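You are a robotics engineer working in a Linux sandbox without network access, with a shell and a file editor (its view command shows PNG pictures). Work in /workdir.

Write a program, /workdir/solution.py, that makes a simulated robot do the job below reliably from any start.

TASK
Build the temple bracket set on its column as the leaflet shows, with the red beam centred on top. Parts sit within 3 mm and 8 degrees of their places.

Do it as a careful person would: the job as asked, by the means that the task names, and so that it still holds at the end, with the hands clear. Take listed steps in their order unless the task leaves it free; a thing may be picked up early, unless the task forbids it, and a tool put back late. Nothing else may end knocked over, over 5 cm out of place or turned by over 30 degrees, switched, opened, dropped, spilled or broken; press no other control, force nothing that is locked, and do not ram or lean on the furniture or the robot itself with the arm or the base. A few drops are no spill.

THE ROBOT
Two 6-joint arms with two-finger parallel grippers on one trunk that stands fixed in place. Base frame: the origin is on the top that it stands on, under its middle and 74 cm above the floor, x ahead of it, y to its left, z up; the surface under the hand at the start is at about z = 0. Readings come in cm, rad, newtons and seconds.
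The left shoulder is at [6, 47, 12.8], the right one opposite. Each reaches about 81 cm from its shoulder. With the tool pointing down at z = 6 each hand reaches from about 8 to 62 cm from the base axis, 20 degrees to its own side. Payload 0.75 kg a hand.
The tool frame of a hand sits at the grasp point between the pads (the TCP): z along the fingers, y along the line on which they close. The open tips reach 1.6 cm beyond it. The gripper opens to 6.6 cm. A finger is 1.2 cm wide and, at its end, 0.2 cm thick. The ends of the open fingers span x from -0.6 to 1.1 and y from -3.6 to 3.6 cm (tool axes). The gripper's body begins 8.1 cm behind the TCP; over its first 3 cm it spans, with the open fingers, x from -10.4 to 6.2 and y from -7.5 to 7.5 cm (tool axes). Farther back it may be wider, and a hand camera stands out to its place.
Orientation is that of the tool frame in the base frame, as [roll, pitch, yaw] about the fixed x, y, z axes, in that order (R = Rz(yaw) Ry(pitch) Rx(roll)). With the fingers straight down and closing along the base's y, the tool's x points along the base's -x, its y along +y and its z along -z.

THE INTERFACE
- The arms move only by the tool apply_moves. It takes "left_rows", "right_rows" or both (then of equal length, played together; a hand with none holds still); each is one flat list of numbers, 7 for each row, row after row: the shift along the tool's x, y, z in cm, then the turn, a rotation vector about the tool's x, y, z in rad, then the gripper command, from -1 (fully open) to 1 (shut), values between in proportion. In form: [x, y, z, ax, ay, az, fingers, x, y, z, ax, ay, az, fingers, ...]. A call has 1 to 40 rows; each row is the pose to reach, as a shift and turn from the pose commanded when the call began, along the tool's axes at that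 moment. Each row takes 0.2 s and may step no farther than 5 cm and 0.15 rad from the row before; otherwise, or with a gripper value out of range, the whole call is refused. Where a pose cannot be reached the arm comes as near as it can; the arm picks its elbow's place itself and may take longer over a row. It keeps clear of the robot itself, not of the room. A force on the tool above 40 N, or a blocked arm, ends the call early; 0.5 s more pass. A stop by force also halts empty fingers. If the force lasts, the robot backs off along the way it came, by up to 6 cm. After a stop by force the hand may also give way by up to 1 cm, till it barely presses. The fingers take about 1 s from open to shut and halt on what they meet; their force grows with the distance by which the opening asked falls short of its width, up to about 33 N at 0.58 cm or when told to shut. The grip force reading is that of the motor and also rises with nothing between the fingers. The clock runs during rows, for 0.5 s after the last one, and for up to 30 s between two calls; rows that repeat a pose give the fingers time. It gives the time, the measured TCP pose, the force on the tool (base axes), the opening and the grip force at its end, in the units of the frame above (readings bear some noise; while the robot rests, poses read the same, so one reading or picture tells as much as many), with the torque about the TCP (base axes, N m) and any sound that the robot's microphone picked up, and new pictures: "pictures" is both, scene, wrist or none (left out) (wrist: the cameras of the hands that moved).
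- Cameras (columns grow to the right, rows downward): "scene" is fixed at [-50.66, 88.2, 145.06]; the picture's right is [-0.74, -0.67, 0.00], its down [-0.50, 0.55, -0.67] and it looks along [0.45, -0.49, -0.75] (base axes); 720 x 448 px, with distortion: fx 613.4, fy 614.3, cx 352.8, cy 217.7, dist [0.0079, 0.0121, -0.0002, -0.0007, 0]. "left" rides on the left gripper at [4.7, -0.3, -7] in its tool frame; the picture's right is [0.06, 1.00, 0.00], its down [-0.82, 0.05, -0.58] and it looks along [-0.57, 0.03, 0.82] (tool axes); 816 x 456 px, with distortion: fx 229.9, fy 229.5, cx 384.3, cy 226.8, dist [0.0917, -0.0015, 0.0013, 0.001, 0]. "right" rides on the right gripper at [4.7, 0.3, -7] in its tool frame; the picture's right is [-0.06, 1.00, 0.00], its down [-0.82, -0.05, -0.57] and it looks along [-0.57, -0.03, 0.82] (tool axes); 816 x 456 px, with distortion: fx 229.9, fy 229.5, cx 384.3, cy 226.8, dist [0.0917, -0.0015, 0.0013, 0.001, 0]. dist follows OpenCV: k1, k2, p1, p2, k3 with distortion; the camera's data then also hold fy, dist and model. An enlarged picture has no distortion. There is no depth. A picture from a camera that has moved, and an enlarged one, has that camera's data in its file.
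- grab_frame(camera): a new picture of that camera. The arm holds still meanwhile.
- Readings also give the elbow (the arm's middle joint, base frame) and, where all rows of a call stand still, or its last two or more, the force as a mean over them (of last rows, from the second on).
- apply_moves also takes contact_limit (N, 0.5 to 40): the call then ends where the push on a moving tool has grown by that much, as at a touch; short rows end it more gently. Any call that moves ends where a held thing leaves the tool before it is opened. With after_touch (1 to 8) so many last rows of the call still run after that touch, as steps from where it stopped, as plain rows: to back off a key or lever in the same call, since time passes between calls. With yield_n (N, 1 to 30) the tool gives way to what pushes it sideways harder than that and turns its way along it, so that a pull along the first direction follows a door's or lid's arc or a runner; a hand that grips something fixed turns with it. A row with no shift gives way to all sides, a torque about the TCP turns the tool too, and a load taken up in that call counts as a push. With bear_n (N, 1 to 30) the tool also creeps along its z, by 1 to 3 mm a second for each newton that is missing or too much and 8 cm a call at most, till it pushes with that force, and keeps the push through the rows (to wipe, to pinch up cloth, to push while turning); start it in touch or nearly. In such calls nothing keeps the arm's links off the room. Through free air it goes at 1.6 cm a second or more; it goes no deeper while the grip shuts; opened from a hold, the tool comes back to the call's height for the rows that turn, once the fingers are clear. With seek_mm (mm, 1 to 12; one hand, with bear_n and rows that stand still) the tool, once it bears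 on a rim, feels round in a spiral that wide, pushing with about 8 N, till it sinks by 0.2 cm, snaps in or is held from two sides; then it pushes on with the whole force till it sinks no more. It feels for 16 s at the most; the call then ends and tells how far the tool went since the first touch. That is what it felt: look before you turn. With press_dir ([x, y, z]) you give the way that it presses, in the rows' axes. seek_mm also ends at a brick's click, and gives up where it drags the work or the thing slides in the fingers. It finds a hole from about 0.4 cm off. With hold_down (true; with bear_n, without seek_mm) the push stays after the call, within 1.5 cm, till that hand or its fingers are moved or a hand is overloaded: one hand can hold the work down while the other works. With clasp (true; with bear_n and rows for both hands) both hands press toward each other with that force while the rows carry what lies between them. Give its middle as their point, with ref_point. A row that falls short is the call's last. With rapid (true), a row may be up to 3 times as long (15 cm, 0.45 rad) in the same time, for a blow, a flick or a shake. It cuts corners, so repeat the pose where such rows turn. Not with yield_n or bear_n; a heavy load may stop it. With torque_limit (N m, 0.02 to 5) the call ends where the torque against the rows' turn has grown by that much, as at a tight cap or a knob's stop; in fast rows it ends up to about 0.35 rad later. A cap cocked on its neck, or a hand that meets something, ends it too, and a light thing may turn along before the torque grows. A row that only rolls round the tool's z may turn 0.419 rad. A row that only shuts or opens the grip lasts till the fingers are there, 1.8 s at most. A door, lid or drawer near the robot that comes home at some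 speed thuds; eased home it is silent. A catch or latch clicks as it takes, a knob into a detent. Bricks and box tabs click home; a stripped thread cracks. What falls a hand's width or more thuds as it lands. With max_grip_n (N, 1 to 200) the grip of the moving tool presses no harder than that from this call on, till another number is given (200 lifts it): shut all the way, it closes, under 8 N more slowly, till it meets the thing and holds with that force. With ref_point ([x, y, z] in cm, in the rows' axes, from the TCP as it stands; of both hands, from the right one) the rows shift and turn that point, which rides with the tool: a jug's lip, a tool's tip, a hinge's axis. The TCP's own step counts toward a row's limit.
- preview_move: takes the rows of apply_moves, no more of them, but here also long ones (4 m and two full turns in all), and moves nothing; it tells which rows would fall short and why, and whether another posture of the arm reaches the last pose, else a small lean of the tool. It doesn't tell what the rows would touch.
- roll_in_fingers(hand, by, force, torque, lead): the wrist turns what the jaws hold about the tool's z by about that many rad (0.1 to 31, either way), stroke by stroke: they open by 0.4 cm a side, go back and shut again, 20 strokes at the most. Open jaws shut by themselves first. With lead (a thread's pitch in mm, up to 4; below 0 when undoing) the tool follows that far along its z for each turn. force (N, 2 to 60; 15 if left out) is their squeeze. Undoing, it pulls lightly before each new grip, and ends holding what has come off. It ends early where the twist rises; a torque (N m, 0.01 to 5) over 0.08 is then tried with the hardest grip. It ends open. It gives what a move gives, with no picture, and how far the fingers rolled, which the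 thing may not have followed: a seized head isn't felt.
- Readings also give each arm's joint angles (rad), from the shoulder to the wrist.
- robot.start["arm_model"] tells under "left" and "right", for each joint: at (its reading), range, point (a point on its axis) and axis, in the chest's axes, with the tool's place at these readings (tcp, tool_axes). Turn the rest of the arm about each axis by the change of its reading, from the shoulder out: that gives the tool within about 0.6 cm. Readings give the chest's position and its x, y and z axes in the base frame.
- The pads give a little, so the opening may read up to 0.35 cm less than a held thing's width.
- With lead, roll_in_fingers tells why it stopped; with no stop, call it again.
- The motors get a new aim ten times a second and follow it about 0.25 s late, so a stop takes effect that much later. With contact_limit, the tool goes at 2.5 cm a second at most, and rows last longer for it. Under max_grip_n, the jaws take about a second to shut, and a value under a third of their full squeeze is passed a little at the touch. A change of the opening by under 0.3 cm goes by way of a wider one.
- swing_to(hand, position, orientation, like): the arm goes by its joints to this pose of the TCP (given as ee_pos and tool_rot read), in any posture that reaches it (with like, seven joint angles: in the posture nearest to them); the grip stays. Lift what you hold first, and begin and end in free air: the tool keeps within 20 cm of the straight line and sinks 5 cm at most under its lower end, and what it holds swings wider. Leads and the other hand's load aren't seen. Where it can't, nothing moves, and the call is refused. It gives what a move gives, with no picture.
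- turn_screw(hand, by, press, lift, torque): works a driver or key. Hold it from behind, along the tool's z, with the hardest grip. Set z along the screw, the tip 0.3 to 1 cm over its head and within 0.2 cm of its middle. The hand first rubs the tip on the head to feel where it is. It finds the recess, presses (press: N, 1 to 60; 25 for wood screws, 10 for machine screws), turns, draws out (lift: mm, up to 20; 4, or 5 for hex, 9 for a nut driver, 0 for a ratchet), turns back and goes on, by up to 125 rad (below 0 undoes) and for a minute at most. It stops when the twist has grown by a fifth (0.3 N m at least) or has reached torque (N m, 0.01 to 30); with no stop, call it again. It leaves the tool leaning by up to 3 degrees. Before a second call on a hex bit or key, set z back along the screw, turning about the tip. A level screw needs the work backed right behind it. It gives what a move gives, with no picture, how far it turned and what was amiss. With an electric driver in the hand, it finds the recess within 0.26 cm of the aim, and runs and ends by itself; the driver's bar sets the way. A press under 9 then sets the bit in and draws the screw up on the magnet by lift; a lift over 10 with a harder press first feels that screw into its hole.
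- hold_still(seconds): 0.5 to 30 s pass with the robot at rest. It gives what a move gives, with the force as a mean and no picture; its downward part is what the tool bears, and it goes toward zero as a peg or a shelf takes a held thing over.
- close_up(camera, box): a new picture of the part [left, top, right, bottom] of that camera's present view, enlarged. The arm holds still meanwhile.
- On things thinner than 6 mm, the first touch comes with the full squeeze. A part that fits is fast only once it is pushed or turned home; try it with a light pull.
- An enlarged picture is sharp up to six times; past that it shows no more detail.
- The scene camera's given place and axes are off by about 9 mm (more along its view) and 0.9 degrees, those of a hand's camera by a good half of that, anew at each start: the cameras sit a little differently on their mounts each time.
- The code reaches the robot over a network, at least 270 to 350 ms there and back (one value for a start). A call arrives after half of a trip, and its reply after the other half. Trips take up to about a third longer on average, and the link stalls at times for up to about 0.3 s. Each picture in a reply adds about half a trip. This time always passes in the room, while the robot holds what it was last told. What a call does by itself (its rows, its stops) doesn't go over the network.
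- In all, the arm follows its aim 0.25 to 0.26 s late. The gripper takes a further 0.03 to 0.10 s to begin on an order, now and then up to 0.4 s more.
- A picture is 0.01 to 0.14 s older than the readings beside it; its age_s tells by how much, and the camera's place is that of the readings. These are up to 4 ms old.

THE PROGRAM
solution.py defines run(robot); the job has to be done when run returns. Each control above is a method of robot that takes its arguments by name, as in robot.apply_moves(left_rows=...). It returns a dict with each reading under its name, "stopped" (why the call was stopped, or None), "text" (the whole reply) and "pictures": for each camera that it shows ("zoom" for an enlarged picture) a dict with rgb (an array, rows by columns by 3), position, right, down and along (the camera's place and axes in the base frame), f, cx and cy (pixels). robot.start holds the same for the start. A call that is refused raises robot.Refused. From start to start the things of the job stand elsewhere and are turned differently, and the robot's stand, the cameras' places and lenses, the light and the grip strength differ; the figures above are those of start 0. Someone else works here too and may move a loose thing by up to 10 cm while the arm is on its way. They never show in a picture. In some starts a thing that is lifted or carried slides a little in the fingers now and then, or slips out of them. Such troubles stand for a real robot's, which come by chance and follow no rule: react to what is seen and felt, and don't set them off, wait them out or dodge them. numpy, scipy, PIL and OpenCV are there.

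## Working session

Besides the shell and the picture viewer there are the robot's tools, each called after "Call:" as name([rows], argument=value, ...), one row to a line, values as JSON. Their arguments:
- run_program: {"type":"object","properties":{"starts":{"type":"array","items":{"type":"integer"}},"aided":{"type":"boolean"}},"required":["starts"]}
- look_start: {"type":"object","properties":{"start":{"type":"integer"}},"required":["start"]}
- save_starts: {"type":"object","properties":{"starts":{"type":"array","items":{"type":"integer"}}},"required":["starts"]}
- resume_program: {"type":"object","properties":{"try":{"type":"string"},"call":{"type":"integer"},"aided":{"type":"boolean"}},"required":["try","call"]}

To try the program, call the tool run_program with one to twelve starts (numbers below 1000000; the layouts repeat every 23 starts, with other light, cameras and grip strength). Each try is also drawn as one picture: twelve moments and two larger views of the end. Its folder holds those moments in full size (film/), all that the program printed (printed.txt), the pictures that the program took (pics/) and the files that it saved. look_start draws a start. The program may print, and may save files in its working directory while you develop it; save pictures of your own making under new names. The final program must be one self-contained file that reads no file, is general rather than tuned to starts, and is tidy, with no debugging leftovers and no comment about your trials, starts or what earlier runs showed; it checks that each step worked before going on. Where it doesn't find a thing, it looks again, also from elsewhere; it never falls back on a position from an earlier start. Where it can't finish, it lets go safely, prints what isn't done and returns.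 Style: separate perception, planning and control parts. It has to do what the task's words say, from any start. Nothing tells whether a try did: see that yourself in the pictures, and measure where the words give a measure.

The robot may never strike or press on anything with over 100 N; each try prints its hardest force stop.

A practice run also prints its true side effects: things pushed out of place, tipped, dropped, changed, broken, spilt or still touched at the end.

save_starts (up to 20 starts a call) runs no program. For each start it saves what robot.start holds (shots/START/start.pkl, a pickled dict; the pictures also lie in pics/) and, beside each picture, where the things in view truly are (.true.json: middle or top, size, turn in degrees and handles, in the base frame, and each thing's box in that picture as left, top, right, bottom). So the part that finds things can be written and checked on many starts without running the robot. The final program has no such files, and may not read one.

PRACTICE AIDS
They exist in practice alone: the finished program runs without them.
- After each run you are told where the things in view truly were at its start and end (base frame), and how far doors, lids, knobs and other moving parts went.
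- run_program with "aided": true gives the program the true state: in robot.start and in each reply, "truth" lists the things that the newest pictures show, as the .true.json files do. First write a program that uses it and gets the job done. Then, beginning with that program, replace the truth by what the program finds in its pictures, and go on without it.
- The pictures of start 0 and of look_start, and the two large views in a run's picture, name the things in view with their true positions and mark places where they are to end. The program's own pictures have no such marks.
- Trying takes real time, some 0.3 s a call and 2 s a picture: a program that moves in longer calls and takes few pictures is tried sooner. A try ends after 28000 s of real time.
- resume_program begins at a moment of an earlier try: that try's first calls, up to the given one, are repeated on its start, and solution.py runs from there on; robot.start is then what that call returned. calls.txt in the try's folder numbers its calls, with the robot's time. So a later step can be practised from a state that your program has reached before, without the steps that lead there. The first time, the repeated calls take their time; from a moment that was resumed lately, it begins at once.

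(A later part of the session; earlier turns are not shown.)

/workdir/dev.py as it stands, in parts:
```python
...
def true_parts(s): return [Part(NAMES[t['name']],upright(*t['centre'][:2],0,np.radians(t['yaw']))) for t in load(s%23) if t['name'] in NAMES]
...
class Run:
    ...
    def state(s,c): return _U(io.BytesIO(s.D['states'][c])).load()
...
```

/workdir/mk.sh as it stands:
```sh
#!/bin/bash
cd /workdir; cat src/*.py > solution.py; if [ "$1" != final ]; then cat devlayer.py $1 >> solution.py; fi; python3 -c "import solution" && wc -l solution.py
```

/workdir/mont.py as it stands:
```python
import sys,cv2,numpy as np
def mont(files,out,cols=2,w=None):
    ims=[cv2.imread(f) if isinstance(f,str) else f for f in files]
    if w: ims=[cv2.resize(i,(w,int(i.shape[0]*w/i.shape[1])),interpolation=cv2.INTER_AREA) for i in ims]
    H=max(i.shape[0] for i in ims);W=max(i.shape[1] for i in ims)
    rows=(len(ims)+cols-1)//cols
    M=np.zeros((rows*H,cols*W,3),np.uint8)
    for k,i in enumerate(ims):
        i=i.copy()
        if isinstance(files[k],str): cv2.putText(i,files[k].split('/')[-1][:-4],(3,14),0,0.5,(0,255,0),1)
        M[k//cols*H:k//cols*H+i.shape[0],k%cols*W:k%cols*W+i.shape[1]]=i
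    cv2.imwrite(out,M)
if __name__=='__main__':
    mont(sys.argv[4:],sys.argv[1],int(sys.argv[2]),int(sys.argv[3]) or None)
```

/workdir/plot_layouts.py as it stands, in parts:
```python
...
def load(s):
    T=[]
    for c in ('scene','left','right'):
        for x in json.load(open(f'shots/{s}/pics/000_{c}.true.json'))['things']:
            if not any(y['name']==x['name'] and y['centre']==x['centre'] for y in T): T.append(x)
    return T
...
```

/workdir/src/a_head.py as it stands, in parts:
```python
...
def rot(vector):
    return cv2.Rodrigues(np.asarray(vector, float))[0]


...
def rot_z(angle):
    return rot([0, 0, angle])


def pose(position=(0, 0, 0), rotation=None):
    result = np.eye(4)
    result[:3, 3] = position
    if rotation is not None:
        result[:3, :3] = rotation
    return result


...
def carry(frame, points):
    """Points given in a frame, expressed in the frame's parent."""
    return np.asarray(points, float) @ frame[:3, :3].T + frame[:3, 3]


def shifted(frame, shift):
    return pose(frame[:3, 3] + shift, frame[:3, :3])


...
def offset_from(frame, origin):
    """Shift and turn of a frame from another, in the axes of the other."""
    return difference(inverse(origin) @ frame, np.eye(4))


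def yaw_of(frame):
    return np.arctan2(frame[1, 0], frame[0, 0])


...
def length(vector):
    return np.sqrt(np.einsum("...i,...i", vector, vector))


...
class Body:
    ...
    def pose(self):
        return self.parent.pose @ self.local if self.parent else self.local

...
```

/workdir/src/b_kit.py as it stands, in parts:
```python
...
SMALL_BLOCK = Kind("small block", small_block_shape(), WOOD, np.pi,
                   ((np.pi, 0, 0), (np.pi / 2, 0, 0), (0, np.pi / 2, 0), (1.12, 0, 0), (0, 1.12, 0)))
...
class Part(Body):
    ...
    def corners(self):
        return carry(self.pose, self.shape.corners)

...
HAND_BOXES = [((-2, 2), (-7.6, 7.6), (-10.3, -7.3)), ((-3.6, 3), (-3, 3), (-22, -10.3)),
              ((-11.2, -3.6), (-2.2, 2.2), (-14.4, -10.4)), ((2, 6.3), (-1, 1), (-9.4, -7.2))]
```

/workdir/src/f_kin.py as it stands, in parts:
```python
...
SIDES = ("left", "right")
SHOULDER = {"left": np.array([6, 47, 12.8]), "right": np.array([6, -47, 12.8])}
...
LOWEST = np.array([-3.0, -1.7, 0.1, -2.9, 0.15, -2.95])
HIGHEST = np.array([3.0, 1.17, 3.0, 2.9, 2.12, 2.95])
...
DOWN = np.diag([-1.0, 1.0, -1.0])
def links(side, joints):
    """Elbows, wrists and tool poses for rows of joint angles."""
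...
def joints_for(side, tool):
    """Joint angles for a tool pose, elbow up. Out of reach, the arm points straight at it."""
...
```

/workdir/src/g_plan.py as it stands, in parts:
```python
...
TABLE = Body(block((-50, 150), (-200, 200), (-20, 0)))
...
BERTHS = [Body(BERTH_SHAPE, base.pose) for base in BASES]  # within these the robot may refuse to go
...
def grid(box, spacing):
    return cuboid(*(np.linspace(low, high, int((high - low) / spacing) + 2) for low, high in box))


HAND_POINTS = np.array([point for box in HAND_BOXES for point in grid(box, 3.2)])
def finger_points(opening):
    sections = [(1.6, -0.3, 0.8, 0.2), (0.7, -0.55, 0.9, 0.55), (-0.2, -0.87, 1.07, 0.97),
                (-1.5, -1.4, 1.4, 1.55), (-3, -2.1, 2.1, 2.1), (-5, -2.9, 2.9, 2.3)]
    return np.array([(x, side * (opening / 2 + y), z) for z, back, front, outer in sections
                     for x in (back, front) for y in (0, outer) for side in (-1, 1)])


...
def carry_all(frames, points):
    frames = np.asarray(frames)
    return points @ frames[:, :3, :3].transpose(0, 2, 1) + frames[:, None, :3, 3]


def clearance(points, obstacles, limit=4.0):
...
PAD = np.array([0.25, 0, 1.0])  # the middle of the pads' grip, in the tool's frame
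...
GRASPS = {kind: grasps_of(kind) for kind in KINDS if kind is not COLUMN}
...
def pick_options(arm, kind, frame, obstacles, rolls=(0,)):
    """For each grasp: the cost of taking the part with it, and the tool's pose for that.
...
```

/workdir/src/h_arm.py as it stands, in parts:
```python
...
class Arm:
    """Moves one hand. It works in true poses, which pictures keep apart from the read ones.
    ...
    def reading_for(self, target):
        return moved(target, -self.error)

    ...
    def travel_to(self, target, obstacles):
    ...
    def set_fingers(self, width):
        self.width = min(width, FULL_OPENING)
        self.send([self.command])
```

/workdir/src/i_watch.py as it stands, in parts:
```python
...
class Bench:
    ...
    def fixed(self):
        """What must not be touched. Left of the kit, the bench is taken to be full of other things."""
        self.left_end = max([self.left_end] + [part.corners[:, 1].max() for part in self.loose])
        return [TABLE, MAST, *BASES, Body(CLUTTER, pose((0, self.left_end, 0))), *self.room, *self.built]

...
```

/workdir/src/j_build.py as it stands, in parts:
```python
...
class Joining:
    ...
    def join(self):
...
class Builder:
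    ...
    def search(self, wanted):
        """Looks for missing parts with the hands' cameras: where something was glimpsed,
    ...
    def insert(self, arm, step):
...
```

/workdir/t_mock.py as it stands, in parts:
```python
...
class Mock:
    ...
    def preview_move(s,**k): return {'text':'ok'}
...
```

```bash
cd /workdir; export OMP_NUM_THREADS=1 OPENBLAS_NUM_THREADS=1; cat > t_near.py <<'E'
from dev import *
RM=pickle.load(open('rooms.pkl','rb'))
for s in range(23):
    w=RM[s][0]
    o=[]
    for p in true_parts(s):
        d=min(length((p.corners-SHOULDER[k])[:,:2]).min() for k in SIDES)
        gw=p.corners[:,1].min()-w[1,3]
        if d<17 or gw<8: o.append('%s(%.1f %.1f %.0f) r%.1f w%.1f'%(''.join(x[0] for x in p.kind.name.split()),*p.pose[:2,3],np.degrees(yaw_of(p.pose)),length((p.middle-SHOULDER['right'])[:2]),gw))
    print(s,'wall %.1f'%w[1,3],'; '.join(o))
E
python3 t_near.py; tail -30 runs/026_start27/log.txt | cut -c1-200
```

```text
0 wall -59.0 sb(23.5 -40.2 33) r18.8 w16.7
1 wall -63.5 sb(20.9 -40.4 111) r16.3 w21.1; sb(26.2 -55.3 118) r21.8 w6.1
2 wall -78.8 sb(16.6 -33.1 167) r17.5 w43.8; sb(30.9 -73.2 83) r36.1 w3.8
3 wall -59.0 sb(21.3 -45.5 -70) r15.4 w11.5
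4 wall -69.0 sb(19.9 -38.3 140) r16.4 w28.5; sb(14.3 -59.5 55) r15.0 w7.3; rb(39.9 -51.5 -76) r34.2 w5.6
5 wall -59.2 sb(24.8 -43.2 58) r19.2 w13.9
6 wall -59.0 sb(19.4 -40.1 48) r15.1 w16.7; rb(46.6 -43.4 -82) r40.8 w3.6
7 wall -64.0 sb(22.0 -41.1 -11) r17.1 w21.1; rb(48.7 -47.2 93) r42.7 w4.8
8 wall -58.8 sb(17.8 -33.9 12) r17.6 w23.0; sb(46.8 -52.5 115) r41.2 w4.2; sb(20.9 -45.4 -6) r15.0 w11.6
9 wall -59.2 
10 wall -63.8 sb(18.7 -42.5 -60) r13.5 w19.1; rb(31.2 -54.6 166) r26.3 w5.4
11 wall -58.8 sb(29.3 -54.0 -36) r24.3 w2.6
12 wall -55.0 sb(20.1 -52.4 -15) r15.1 w0.7
13 wall -64.2 sb(32.0 -55.6 -30) r27.4 w6.5; rb(43.7 -47.9 107) r37.7 w4.6
14 wall -58.8 sb(43.9 -52.6 21) r38.3 w4.1; sb(37.5 -52.4 170) r32.0 w4.6
15 wall -58.8 sb(15.3 -37.5 -151) r13.3 w19.1
16 wall -58.8 sb(17.7 -34.5 73) r17.1 w22.3; sb(22.5 -51.2 -67) r17.0 w5.5
17 wall -59.0 sb(11.5 -32.8 -9) r15.2 w24.4
18 wall -55.0 sb(22.3 -42.3 54) r17.0 w10.5; rb(46.8 -43.9 -80) r40.9 w-0.9
19 wall -59.0 sb(21.1 -53.4 132) r16.4 w3.4
20 wall -59.0 sb(24.4 -50.9 -159) r18.8 w6.1; rb(49.1 -41.4 97) r43.5 w5.6
21 wall -58.8 rb(30.8 -51.5 18) r25.2 w2.7
22 wall -64.0 sb(22.5 -42.9 6) r17.0 w19.4; sb(39.3 -58.1 -65) r35.1 w3.8
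1721.9 c1190 TAKE right sb [ 14.2 -59.6   0. ] tilt 0 cost 114.8 lean 10 roll 10 at [0.  0.  1.6] spot None
1721.9 c1190 SETBACK the small block cannot be taken
1729.2 c1192  find144 p 371 rb 0.78 (40.1 -50.9 104 t0)
1729.2 c1193  find145 p 372 rb 0.82 (40.1 -50.9 104 t0)
1729.2 c1194  find146 p 373 
1729.2 c1195  find147 p 374 
1729.2 c1195 LOOK [ 15.8 -59.    2.2] ['sb']
1736.3 c1197  find148 p 375 sb 1.00 (14.4 -59.3 55 t0)
1736.3 c1197  fit372 p 375 sb 53:1.00 0.0s
1736.3 c1209 TAKE right sb [ 14.5 -59.3  -0. ] tilt 0 cost 116.7 lean 10 roll 10 at [0.  0.  1.6] spot None
1736.3 c1209 SETBACK the small block cannot be taken
1742.9 c1211  find149 p 376 rb 0.79 (40.1 -51.0 104 t0)
1742.9 c1212  find150 p 377 rb 0.83 (40.1 -50.9 104 t0)
1742.9 c1213  find151 p 378 
1742.9 c1214  find152 p 379 
1742.9 c1214 LOOK [ 15.8 -59.    2.2] ['sb']
1750.4 c1216  find153 p 380 sb 0.98 (14.4 -59.7 54 t0)
1750.4 c1216  fit373 p 380 sb 48:1.00 0.0s
1750.4 c1227 TAKE right sb [ 14.5 -59.7  -0. ] tilt 0 cost 113.3 lean 10 roll 10 at [0.  0.  1.6] spot None
1750.4 c1227 SETBACK the small block cannot be taken
1757.1 c1229  find154 p 381 rb 0.79 (40.1 -50.9 104 t0)
1757.1 c1230  find155 p 382 rb 0.82 (40.1 -50.9 104 t0)
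1757.1 c1231  find156 p 383 
1757.1 c1232  find157 p 384 
1757.1 c1232 LOOK [ 15.8 -59.    2.2] ['sb']
1764.1 c1234  find158 p 385 sb 0.93 (14.4 -59.5 55 t0)
1764.1 c1234  fit374 p 385 sb 57:0.92 0.0s
1764.1 c1245 TAKE right sb [ 14.5 -59.6  -0. ] tilt 0 cost 118.6 lean -10 roll 0 at [0. 0. 1.] spot None
1764.1 c1245 SETBACK the small block cannot be taken
1771.0 c1246 END cpu 439
```

View /workdir/runs/026_start27/film/11_1771s.png

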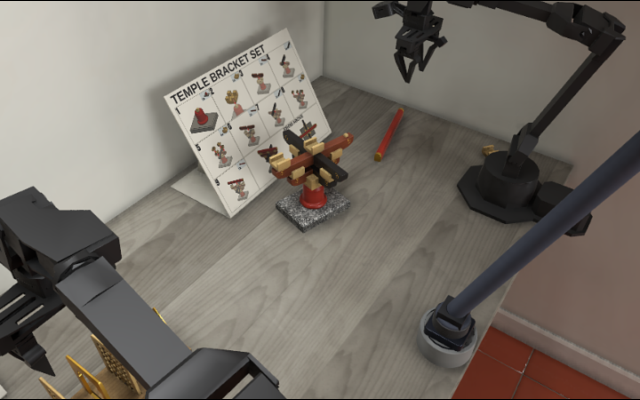

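```bash
cd /workdir; export OMP_NUM_THREADS=1 OPENBLAS_NUM_THREADS=1; sed -n 1196,1202p runs/026_start27/calls.txt | cut -c1-300; cat src/f_kin.py; cat > /tmp/a.py <<'E'
import sys;sys.path.insert(0,'/workdir')
from dev import *
R=Run('026_start27');B=R.state(max(R.D['states']));b=B.bench;arm=B.arms[1]
p=[q for q in b.loose if q.kind is SMALL_BLOCK][0];print(p.pose,arm.error)
def bg(t): return clearance(carry(t,np.r_[finger_points(6.6),HAND_POINTS]),BERTHS).min()
for roll in (0,-.17,.17,-.34,.34,-.5,.5):
    c,T=pick_options(arm,p.kind,p.pose,b.fixed(),(roll,))
    for i in np.flatnonzero(c<100):
        g=GRASPS[p.kind][i];t=T[i];r=arm.reading_for(t)
        print('roll %.2f lean %.0f cost %.1f berth %.1f'%(roll,np.degrees(np.arcsin(g.tool[2,0])),c[i],bg(r)),'z',t[:3,2],'x',t[:3,0],joints_for('right',r))
E
python3 /tmp/a.py
```

```text
1196 1736.3 s apply_moves
1197 1736.6 s close_up
1198 1737.4 s preview_move
1199 1737.7 s preview_move
1200 1738.0 s preview_move
1201 1738.3 s preview_move
1202 1738.7 s preview_move
# ======================================================================
# Planning: kinematics
# ======================================================================

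SIDES = ("left", "right")
SHOULDER = {"left": np.array([6, 47, 12.8]), "right": np.array([6, -47, 12.8])}
JOINT_SIGNS = {"left": np.array([-1, 1, 1, -1, 1, -1]), "right": np.ones(6)}
UPPER_ARM, FOREARM, HAND, BEND = 30.585, 30.0, 19.97, 0.196
LOWEST = np.array([-3.0, -1.7, 0.1, -2.9, 0.15, -2.95])
HIGHEST = np.array([3.0, 1.17, 3.0, 2.9, 2.12, 2.95])
FULL_OPENING = 6.6
DOWN = np.diag([-1.0, 1.0, -1.0])


def links(side, joints):
    """Elbows, wrists and tool poses for rows of joint angles."""
    waist, shoulder, elbow = np.transpose(joints)[:3]
    upper = Rotation.from_euler("ZY", np.c_[waist, shoulder + BEND])
    fore = Rotation.from_euler("ZY", np.c_[waist, shoulder + elbow])
    hand = (fore * Rotation.from_euler("ZYZ", np.asarray(joints)[:, 3:])).as_matrix()
    elbows = SHOULDER[side] + upper.apply(UPPER_ARM * UP)
    wrists = elbows + fore.apply(FOREARM * UP)
    tools = np.tile(np.eye(4), (len(hand), 1, 1))
    tools[:, :3, :3], tools[:, :3, 3] = hand, wrists + HAND * hand[:, :, 2]
    return elbows, wrists, tools


def tool_at(side, joints):
    return links(side, [joints])[2][0]


def stretch(side, tool):
    """Distance from the shoulder to the wrist."""
    return length(tool[:3, 3] - HAND * tool[:3, 2] - SHOULDER[side])


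def joints_for(side, tool):
    """Joint angles for a tool pose, elbow up. Out of reach, the arm points straight at it."""
    wrist = tool[:3, 3] - HAND * tool[:3, 2] - SHOULDER[side]
    span = np.clip(length(wrist), 1, UPPER_ARM + FOREARM - 1e-3)
    lift = np.arccos((UPPER_ARM ** 2 + span ** 2 - FOREARM ** 2) / (2 * UPPER_ARM * span))
    fold = np.arccos((UPPER_ARM ** 2 + FOREARM ** 2 - span ** 2) / (2 * UPPER_ARM * FOREARM))
    waist = np.arctan2(wrist[1], wrist[0])
    shoulder = np.arctan2(length(wrist[:2]), wrist[2]) - lift - BEND
    elbow = np.pi - fold + BEND
    rest = (rot_z(waist) @ rot_y(shoulder + elbow)).T @ tool[:3, :3]
    return np.array([waist, shoulder, elbow, np.arctan2(rest[1, 2], rest[0, 2]),
                     np.arccos(np.clip(rest[2, 2], -1, 1)), np.arctan2(rest[2, 1], -rest[2, 0])])


[[  0.57  -0.82   0.    14.47]
 [  0.82   0.57  -0.   -59.55]
 [ -0.     0.     1.    -0.  ]
 [  0.     0.     0.     1.  ]] [ 0.49  0.12 -0.28  0.03 -0.02 -0.05]
roll 0.00 lean -10 cost 18.7 berth -1.8 z [ 0.1   0.14 -0.98] x [-0.56 -0.81 -0.17] [-1.16 -0.39  2.7   0.15  0.92 -2.27]
roll 0.00 lean 0 cost 15.2 berth -2.0 z [-0.  0. -1.] x [-0.57 -0.82  0.  ] [-0.95 -0.47  2.74 -0.04  0.85 -1.94]
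roll 0.00 lean 10 cost 23.2 berth -2.2 z [-0.1  -0.14 -0.98] x [-0.56 -0.81  0.17] [-0.71 -0.5   2.78 -0.28  0.84 -1.54]
roll 0.00 lean -10 cost 15.5 berth -1.0 z [ 0.14 -0.1  -0.98] x [-0.81  0.56 -0.17] [-1.09 -0.58  2.84  0.09  0.71 -0.6 ]
roll -0.17 lean 0 cost 16.3 berth -1.6 z [-0.14  0.1  -0.99] x [-0.57 -0.82  0.  ] [-0.88 -0.32  2.65 -0.1   0.97 -1.82]
roll -0.17 lean 10 cost 12.5 berth -1.7 z [-0.24 -0.04 -0.97] x [-0.56 -0.81  0.17] [-0.68 -0.34  2.68 -0.27  0.96 -1.5 ]
roll -0.17 lean 20 cost 14.5 berth -1.8 z [-0.33 -0.18 -0.93] x [-0.54 -0.77  0.34] [-0.48 -0.3   2.7  -0.43  0.99 -1.17]
roll -0.17 lean 30 cost 16.4 berth -2.1 z [-0.42 -0.31 -0.85] x [-0.5  -0.71  0.5 ] [-0.3  -0.21  2.71 -0.56  1.05 -0.88]
roll -0.17 lean 40 cost 20.4 berth -2.4 z [-0.5  -0.42 -0.76] x [-0.44 -0.63  0.64] [-0.15 -0.08  2.7  -0.64  1.13 -0.63]
roll 0.17 lean -10 cost 24.5 berth -2.3 z [ 0.24  0.04 -0.97] x [-0.56 -0.81 -0.17] [-1.31 -0.5   2.78  0.3   0.85 -2.5 ]
roll 0.17 lean -40 cost 17.9 berth -2.2 z [-0.5  -0.42 -0.76] x [ 0.44  0.63 -0.64] [-0.17 -0.1   2.7  -0.64  1.13  2.49]
roll 0.17 lean -30 cost 14.8 berth -1.9 z [-0.42 -0.31 -0.85] x [ 0.5   0.71 -0.5 ] [-0.32 -0.22  2.71 -0.56  1.06  2.24]
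roll 0.17 lean 0 cost 24.6 berth -0.9 z [-0.1  -0.14 -0.99] x [-0.82  0.57  0.  ] [-0.73 -0.46  2.78 -0.28  0.8   0.02]
roll -0.34 lean 10 cost 18.7 berth -1.6 z [-0.37  0.06 -0.93] x [-0.56 -0.81  0.17] [-0.67 -0.18  2.59 -0.26  1.08 -1.48]
roll -0.34 lean 20 cost 20.9 berth -1.7 z [-0.46 -0.07 -0.89] x [-0.54 -0.77  0.34] [-0.51 -0.15  2.6  -0.38  1.1  -1.21]
roll -0.34 lean 30 cost 22.0 berth -1.8 z [-0.54 -0.2  -0.82] x [-0.5  -0.71  0.5 ] [-0.36 -0.08  2.61 -0.48  1.14 -0.95]
roll -0.34 lean 40 cost 23.8 berth -1.9 z [-0.62 -0.31 -0.72] x [-0.44 -0.63  0.64] [-0.24  0.03  2.6  -0.56  1.2  -0.73]
roll 0.34 lean -50 cost 22.4 berth -2.2 z [-0.69 -0.4  -0.61] x [ 0.37  0.53 -0.77] [-0.15  0.14  2.58 -0.61  1.28  2.6 ]
roll 0.34 lean -40 cost 20.9 berth -1.8 z [-0.62 -0.31 -0.72] x [ 0.44  0.63 -0.64] [-0.25  0.01  2.6  -0.56  1.21  2.4 ]
roll 0.34 lean -30 cost 22.5 berth -1.7 z [-0.54 -0.2  -0.82] x [ 0.5   0.71 -0.5 ] [-0.38 -0.09  2.61 -0.49  1.15  2.17]
roll 0.50 lean -50 cost 27.2 berth -1.8 z [-0.78 -0.28 -0.56] x [ 0.37  0.53 -0.77] [-0.24  0.22  2.49 -0.55  1.35  2.53]
```

```bash
cd /workdir; ls -t exp | head -20; grep -l preview exp/*; for f in $(grep -l preview exp/* | tail -2); do echo "== $f"; cat $f | head -50; done; ls runs | tr '\n' ' '
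```

```text
drops.py
blocked.py
e10.py
e9.py
e8.py
e7.py
e6.py
short.py
prev.py
stop3.py
e5.py
e4.py
e3.py
e2.py
e1.py
base.py
exp/prev.py
== exp/prev.py
def run(robot):
    out=[];rng=np.random.default_rng(1);shown=0
    for side in SIDES:
        arm=Arm(robot,side);sh=SHOULDER[side]
        arm.travel_to(pose(sh*(1,1,0)+(26,0,18),DOWN),[TABLE])
        n=0
        while n<(500 if side=='right' else 100):
            r=rng.uniform(11,24);a=rng.uniform(-.5,1.3)*(1 if side=='right' else -1)
            t=pose(sh*(1,1,0)+(r*np.cos(a),r*np.sin(a),1.6+8*(rng.random()<.25)),rot_z(rng.uniform(0,6.28))@rot_y(rng.uniform(-.8,.8))@DOWN)@pose(-PAD)
            j=joints_for(side,t)
            if (j<LOWEST).any() or (j>HIGHEST).any(): continue
            ps=links(side,np.linspace(arm.joints,j,5)[1:])[2]
            rows=[float(v) for p in ps for v in (*offset_from(p,arm.command),-1)]
            try: tx=robot.preview_move(**{side+'_rows':rows})['text']
            except robot.Refused as e: tx='REF '+str(e)
            out.append((side,t,j,tx));n+=1
    pickle.dump(out,open('prev.pkl','wb'))
003_start6 004_start6 004_start7 005_start7 006_start7 007_start0 007_start1 007_start12 007_start2 007_start4 007_start8 008_start13 008_start5 009_start13 009_start2 010_start13 010_start2 011_start13 011_start2 012_start0 012_start13 012_start19 012_start20 012_start3 012_start8 013_start3 014_start3 015_start20 015_start3 015_start8 016_start0 016_start10 016_start13 016_start15 016_start19 016_start3 017_start0 017_start10 017_start13 017_start15 017_start19 017_start3 018_start3 019_start3 020_start3 021_start3 022_start3 023_start3 024_start0 024_start13 024_start19 024_start5 025_start24 025_start25 025_start27 025_start29 025_start30 025_start31 025_start32 025_start34 025_start35 025_start37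 026_start27 026_start35 026_start39 026_start40 026_start41 026_start43 
```

```bash
cd /workdir; export OMP_NUM_THREADS=1 OPENBLAS_NUM_THREADS=1; python3 - <<'E'
import pickle,glob
o=pickle.load(open(glob.glob('runs/*/prev.pkl')[0],'rb'))
for x in [x for x in o if 'fall short' in x[3]][:3]: print(x[3])
print([x for x in o if 'fall short' not in x[3]][0][3])
E
cat > exp/prev2.py <<'E'
def run(robot):
    out=[];rng=np.random.default_rng(1);side='right'
    arm=Arm(robot,side);sh=SHOULDER[side]
    arm.travel_to(pose(sh*(1,1,0)+(24,2,14),DOWN),[TABLE])
    n=0
    while n<260:
        a=rng.uniform(-1.3,1.5)
        R=rot_z(a)@rot([rng.normal(0,.25),rng.uniform(-.35,.8),0])@rot_z(rng.uniform(0,6.28))@DOWN
        z=rng.choice([1.0,1.6,2.2]);rs=np.linspace(18.5,10.25,34)
        T=[pose(sh*(1,1,0)+(r*np.cos(a),r*np.sin(a),z),R)@pose(-PAD) for r in rs]
        J=np.array([joints_for(side,t) for t in T])
        if (J[:20]<LOWEST).any() or (J[:20]>HIGHEST).any(): continue
        ps=list(links(side,np.linspace(arm.joints,J[0],7)[1:-1])[2])+T
        for g in ((-1,0.3,1) if n<25 else (-1,)):
            rows=[float(v) for p in ps for v in (*offset_from(p,arm.command),g)]
            try: tx=robot.preview_move(**{side+'_rows':rows})['text']
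            except robot.Refused as e: tx='REF '+str(e)
            out.append((a,g,rs,T,tx,arm.opening))
        n+=1
    arm.set_fingers(2.0)
    for a,g,rs,T,_,_ in [o for o in out if o[1]==.3]:
        ps=list(links(side,np.linspace(arm.joints,joints_for(side,T[0]),7)[1:-1])[2])+T
        rows=[float(v) for p in ps for v in (*offset_from(p,arm.command),g)]
        out.append((a,g,rs,T,robot.preview_move(**{side+'_rows':rows})['text'],arm.opening))
    pickle.dump(out,open('prev2.pkl','wb'))
E
./mk.sh exp/prev2.py; head -8 runs/026_start27/calls.txt
```

```text
left hand would fall short: row 4 (row 4: the arm would meet the robot's body; short by 2.2 cm and 0.14 rad; no clear posture reaches the last pose from here; it does with the tool turned by [-0.262, 0.436, 0.14] rad about the base axes)
left hand would fall short: row 4 (row 4: the arm would meet the robot's body; short by 2.5 cm and 0.209 rad; no clear posture reaches the last pose from here; it does with the tool turned by [0.262, 0.017, 0.0] rad about the base axes)
left hand would fall short: row 4 (row 4: the arm would meet the robot's body; short by 3.1 cm and 0.087 rad; no clear posture reaches the last pose from here)
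every row is in reach
2470 solution.py
1 1.4 s apply_moves
2 1.7 s close_up
3 5.9 s apply_moves
4 6.2 s close_up
5 8.6 s close_up
6 9.2 s close_up
7 13.1 s close_up
8 19.7 s close_up
```

Call:
resume_program(try="026_start27", call=3)

```text
start 27: the program crashed; ended at 6 s after 0 calls; force stops 0; side effects: none; picture: runs/027_start27/film.png
truly, at the start (base frame, cm): stone-footed column middle [40.2, -15.6, 4.5], turned -106.0 degrees; large bearing block middle [32.4, 2.8, 1.8], turned -106.0 degrees; short reddish arm middle [62.5, 9.9, 1.6], turned -48.0 degrees; short black arm middle [27.6, 20.9, 1.6], turned 146.0 degrees; long reddish arm middle [47.2, 5.0, 1.6], turned -83.0 degrees; long black arm middle [25.4, -6.7, 1.6], turned -94.0 degrees; small bearing block middle [45.9, -27.5, 1.2], turned 173.0 degrees; small bearing block middle [40.3, -34.4, 1.2], turned -36.0 degrees; small bearing block middle [27.8, -35.9, 1.2], turned 139.0 degrees; small bearing block middle [26.5, -44.3, 1.2], turned 145.0 degrees; small bearing block middle [38.5, -27.8, 1.2], turned -33.0 degrees; small bearing block middle [19.9, -38.3, 1.2], turned 140.0 degrees; small bearing block middle [14.3, -59.5, 1.2], turned 55.0 degrees; eave beam middle [39.8, -51.5, 1.2], turned -76.0 degrees; arch panel middle [39.8, 43.6, 6.5], turned 0.0 degrees; lattice panel middle [39.8, 48.0, 6.5], turned 0.0 degrees
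truly, at the end (base frame, cm): stone-footed column middle [40.2, -15.6, 4.5], turned -106.0 degrees; large bearing block middle [32.4, 2.8, 1.8], turned -106.0 degrees; short reddish arm middle [62.5, 9.9, 1.6], turned -48.0 degrees; short black arm middle [27.6, 20.9, 1.6], turned 146.0 degrees; long reddish arm middle [47.2, 5.0, 1.6], turned -83.0 degrees; long black arm middle [25.4, -6.7, 1.6], turned -94.0 degrees; small bearing block middle [45.9, -27.5, 1.2], turned 173.0 degrees; small bearing block middle [40.3, -34.4, 1.2], turned -36.0 degrees; small bearing block middle [27.8, -35.9, 1.2], turned 139.0 degrees; small bearing block middle [26.5, -44.3, 1.2], turned 145.0 degrees; small bearing block middle [38.5, -27.8, 1.2], turned -33.0 degrees; small bearing block middle [19.9, -38.3, 1.2], turned 140.0 degrees; small bearing block middle [14.3, -59.5, 1.2], turned 55.0 degrees; eave beam middle [39.8, -51.5, 1.2], turned -76.0 degrees; arch panel middle [39.8, 43.6, 6.5], turned 0.0 degrees; lattice panel middle [39.8, 48.0, 6.5], turned 0.0 degrees
Traceback (most recent call last):
  File "solution.py", line 2448, in run
    arm=Arm(robot,side);sh=SHOULDER[side]
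  File "solution.py", line 1449, in __init__
    lens = robot.start["pictures"][side]
           ~~~~~~~~~~~~~~~~~~~~~~~^^^^^^
KeyError: 'right'
```

```bash
cd /workdir; export OMP_NUM_THREADS=1 OPENBLAS_NUM_THREADS=1; python3 - <<'E'
s=open('exp/prev2.py').read()
s=s.replace("    arm=Arm(robot,side);","    robot.start.setdefault('pictures',{})[side]=dict(rgb=np.zeros((456,816,3),np.uint8),position=[0,0,0],right=[1,0,0],down=[0,1,0],along=[0,0,1],f=230.,fy=230.,cx=400.,cy=220.,dist=[0,0,0,0,0])\n    arm=Arm(robot,side);")
open('exp/prev2.py','w').write(s)
E
./mk.sh exp/prev2.py; grep -n "class Picture" -A22 src/c_fit.py
```

```text
2471 solution.py
18:class Picture:
19-    """A picture without distortion, and the camera that took it."""
20-
21-    def __init__(self, data, camera):
22-        self.rgb = np.asarray(data["rgb"], np.float32)
23-        self.size = np.array(self.rgb.shape[1::-1])
24-        self.focal = data["f"]
25-        self.centre = np.array([data["cx"], data["cy"]])
26-        self.camera = camera
27-
28-    def project(self, points):
29-        local = carry(inverse(self.camera.pose), points)
30-        return local[..., :2] / np.maximum(local[..., 2:], 0.01) * self.focal + self.centre
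31-
32-    def rays(self, pixels):
33-        flat = (pixels - self.centre) / self.focal
34-        return np.c_[flat, np.ones(len(flat))] @ self.camera.pose[:3, :3].T
35-
36-    def holds(self, pixels, border=0):
37-        return ((pixels >= border) & (pixels <= self.size - 1 - border)).all(-1)
38-
39-
40-def read_pixels(image, pixels):
```

Call:
resume_program(try="026_start27", call=3)

```text
start 27: the program ran to its end; ended at 116 s after 337 calls; force stops 0; side effects: none; picture: runs/028_start27/film.png
truly, at the start (base frame, cm): stone-footed column middle [40.2, -15.6, 4.5], turned -106.0 degrees; large bearing block middle [32.4, 2.8, 1.8], turned -106.0 degrees; short reddish arm middle [62.5, 9.9, 1.6], turned -48.0 degrees; short black arm middle [27.6, 20.9, 1.6], turned 146.0 degrees; long reddish arm middle [47.2, 5.0, 1.6], turned -83.0 degrees; long black arm middle [25.4, -6.7, 1.6], turned -94.0 degrees; small bearing block middle [45.9, -27.5, 1.2], turned 173.0 degrees; small bearing block middle [40.3, -34.4, 1.2], turned -36.0 degrees; small bearing block middle [27.8, -35.9, 1.2], turned 139.0 degrees; small bearing block middle [26.5, -44.3, 1.2], turned 145.0 degrees; small bearing block middle [38.5, -27.8, 1.2], turned -33.0 degrees; small bearing block middle [19.9, -38.3, 1.2], turned 140.0 degrees; small bearing block middle [14.3, -59.5, 1.2], turned 55.0 degrees; eave beam middle [39.8, -51.5, 1.2], turned -76.0 degrees; arch panel middle [39.8, 43.6, 6.5], turned 0.0 degrees; lattice panel middle [39.8, 48.0, 6.5], turned 0.0 degrees
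truly, at the end (base frame, cm): stone-footed column middle [40.2, -15.6, 4.5], turned -106.0 degrees; large bearing block middle [32.4, 2.8, 1.8], turned -106.0 degrees; short reddish arm middle [62.5, 9.9, 1.6], turned -48.0 degrees; short black arm middle [27.6, 20.9, 1.6], turned 146.0 degrees; long reddish arm middle [47.2, 5.0, 1.6], turned -83.0 degrees; long black arm middle [25.4, -6.7, 1.6], turned -94.0 degrees; small bearing block middle [45.9, -27.5, 1.2], turned 173.0 degrees; small bearing block middle [40.3, -34.4, 1.2], turned -36.0 degrees; small bearing block middle [27.8, -35.9, 1.2], turned 139.0 degrees; small bearing block middle [26.5, -44.3, 1.2], turned 145.0 degrees; small bearing block middle [38.5, -27.8, 1.2], turned -33.0 degrees; small bearing block middle [19.9, -38.3, 1.2], turned 140.0 degrees; small bearing block middle [14.3, -59.5, 1.2], turned 55.0 degrees; eave beam middle [39.8, -51.5, 1.2], turned -76.0 degrees; arch panel middle [39.8, 43.6, 6.5], turned 0.0 degrees; lattice panel middle [39.8, 48.0, 6.5], turned 0.0 degrees
```

```bash
cd /workdir; export OMP_NUM_THREADS=1 OPENBLAS_NUM_THREADS=1; cat > t_berth.py <<'E'
from dev import *
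import re
o=pickle.load(open('runs/028_start27/prev2.pkl','rb'))
def thr(x):
    m=re.search(r'fall short: rows? ([\d, to-]+)',x[4])
    return None if not m else int(re.findall(r'\d+',m[1])[0])-6
if __name__=='__main__':
    for x in o[:9:3]: print(x[4][:400])
    for k in range(25): print([thr(x) for x in o[3*k:3*k+3]],thr(o[310+k]),end='; ')
    import collections
    print(collections.Counter(re.findall(r'row \d+: ([^;]*)',x[4])[0] if 'short' in x[4] else '' for x in o))
E
python3 t_berth.py
```

```text
right hand would fall short: row 14, 15, 16, 17, 18, 19, 20, 21, 22, 23, 24, 25, 26, 27, 28, 29, 30, 31, 32, 33, 34, 35, 36, 37, 38, 39 (row 14: the arm would meet the robot's body; short by 0.4 cm and 0.0 rad; no clear posture reaches the last pose from here)
right hand would fall short: row 24, 25, 26, 27, 28, 29, 30, 31, 32, 33, 34, 35, 36, 37, 38, 39 (row 24: the arm would meet the robot's body; short by 0.6 cm and 0.0 rad; no clear posture reaches the last pose from here)
right hand would fall short: row 23, 24, 25, 26, 27, 28, 29, 30, 31, 32, 33, 34, 35, 36, 37, 38, 39 (row 23: the arm would meet the robot's body; short by 0.4 cm and 0.0 rad; no clear posture reaches the last pose from here)
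[8, 8, 8] 8; [18, 18, 18] 23; [17, 17, 17] 25; [-2, -2, -2] -2; [24, 24, 24] 25; [21, 21, 21] 23; [5, 5, 5] 15; [21, 21, 21] 28; [0, 0, 0] 10; [21, 21, 21] 27; [0, 0, 0] 0; [4, 4, 4] 12; [-1, -1, -1] -1; [31, 31, 31] 31; [23, 23, 23] 31; [0, 0, 0] 0; [8, 8, 8] 18; [23, 23, 23] 22; [20, 20, 20] 27; [11, 11, 11] 16; [12, 12, 12] 20; [11, 11, 11] 17; [18, 18, 18] 21; [10, 10, 10] 18; [4, 4, 4] 13; Counter({"the arm would meet the robot's body": 300, 'joint 6 at its end (1 is at the shoulder)': 31, '': 4})
```

```bash
cd /workdir; export OMP_NUM_THREADS=1 OPENBLAS_NUM_THREADS=1; cat > /tmp/a.py <<'E'
import sys;sys.path.insert(0,'/workdir')
from t_berth import *
from scipy.optimize import least_squares
D=[]
for x in o:
    k=thr(x)
    if k is None or k<1 or (x[1]!=-1 and x[5]>3) or 'body' not in x[4]: continue
    short=float(re.search(r'short by ([\d.]+)',x[4])[1])
    a=x[0];t=shifted(x[3][k],short*np.array([np.cos(a),np.sin(a),0]))
    D.append((t,x[5],a,short))
print(len(D),np.quantile([d[3] for d in D],[0,.1,.5,.9,1]))
for op in (6.6,2):
    g=np.array([clearance(carry(t,np.r_[finger_points(w),HAND_POINTS]),BERTHS).min() for t,w,a,_ in D if abs(w-op)<1])
    print(op,len(g),np.quantile(g,[0,.05,.25,.5,.75,.95,1]))
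T=np.array([shifted(d[0],-SHOULDER['right']*(1,1,0)) for d in D]);W=np.array([d[1] for d in D])
def cyl(P,r,h): 
    a=length(P[...,:2])-r;b=P[...,2]-h
    return np.hypot(np.maximum(a,0),np.maximum(b,0))+np.minimum(np.maximum(a,b),0)
FP=np.array([carry(t,finger_points(w)) for t,w in zip(T,W)]);HP=carry_all(T,np.array([p for b in HAND_BOXES for p in grid(b,1.5)]))
def f(v):
    return np.minimum(np.minimum(cyl(FP,v[0],v[1]).min(1),cyl(FP,v[2],v[3]).min(1))-v[4],cyl(HP,v[5],v[6]).min(1)-v[4])
for m in (.5,2):
  s=least_squares(f,[11,2,7,8,m,7,8],loss='soft_l1',f_scale=.2);print(s.x,np.quantile(s.fun,[0,.05,.25,.5,.75,.95,1]))
A=np.array([d[2] for d in D])
for lo in np.arange(-1.3,1.5,.2): m=(A>lo)&(A<lo+.2);print('%.1f %.2f %.2f'%(lo+.1,np.median(s.fun[m]),s.fun[m].std()),end='; ')
E
python3 /tmp/a.py
```

```text
210 [0.3 0.3 0.4 0.5 0.6]
6.6 189 [-2.39 -2.23 -1.88 -1.25 -0.6   0.17  0.89]
2 21 [-2.5  -2.32 -1.75 -0.91 -0.37  0.09  0.1 ]
[ 28.07  20.5    2.89   7.86 -16.91  26.88  26.99] [-1.91 -0.99 -0.34 -0.03  0.41  1.18  2.02]
[ 39.37  29.9  -14.22  29.25 -27.41  37.28  37.34] [-2.44 -1.44 -0.49 -0.    0.48  1.09  2.15]
-1.2 -0.10 0.40; -1.0 0.00 0.78; -0.8 -0.00 0.56; -0.6 -0.01 1.00; -0.4 0.15 0.74; -0.2 -0.08 0.66; -0.0 0.33 0.56; 0.2 -0.12 0.79; 0.4 -0.30 1.01; 0.6 -0.01 0.73; 0.8 0.12 0.82; 1.0 0.03 0.50; 1.2 0.02 0.77; 1.4 0.63 0.80; 
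```

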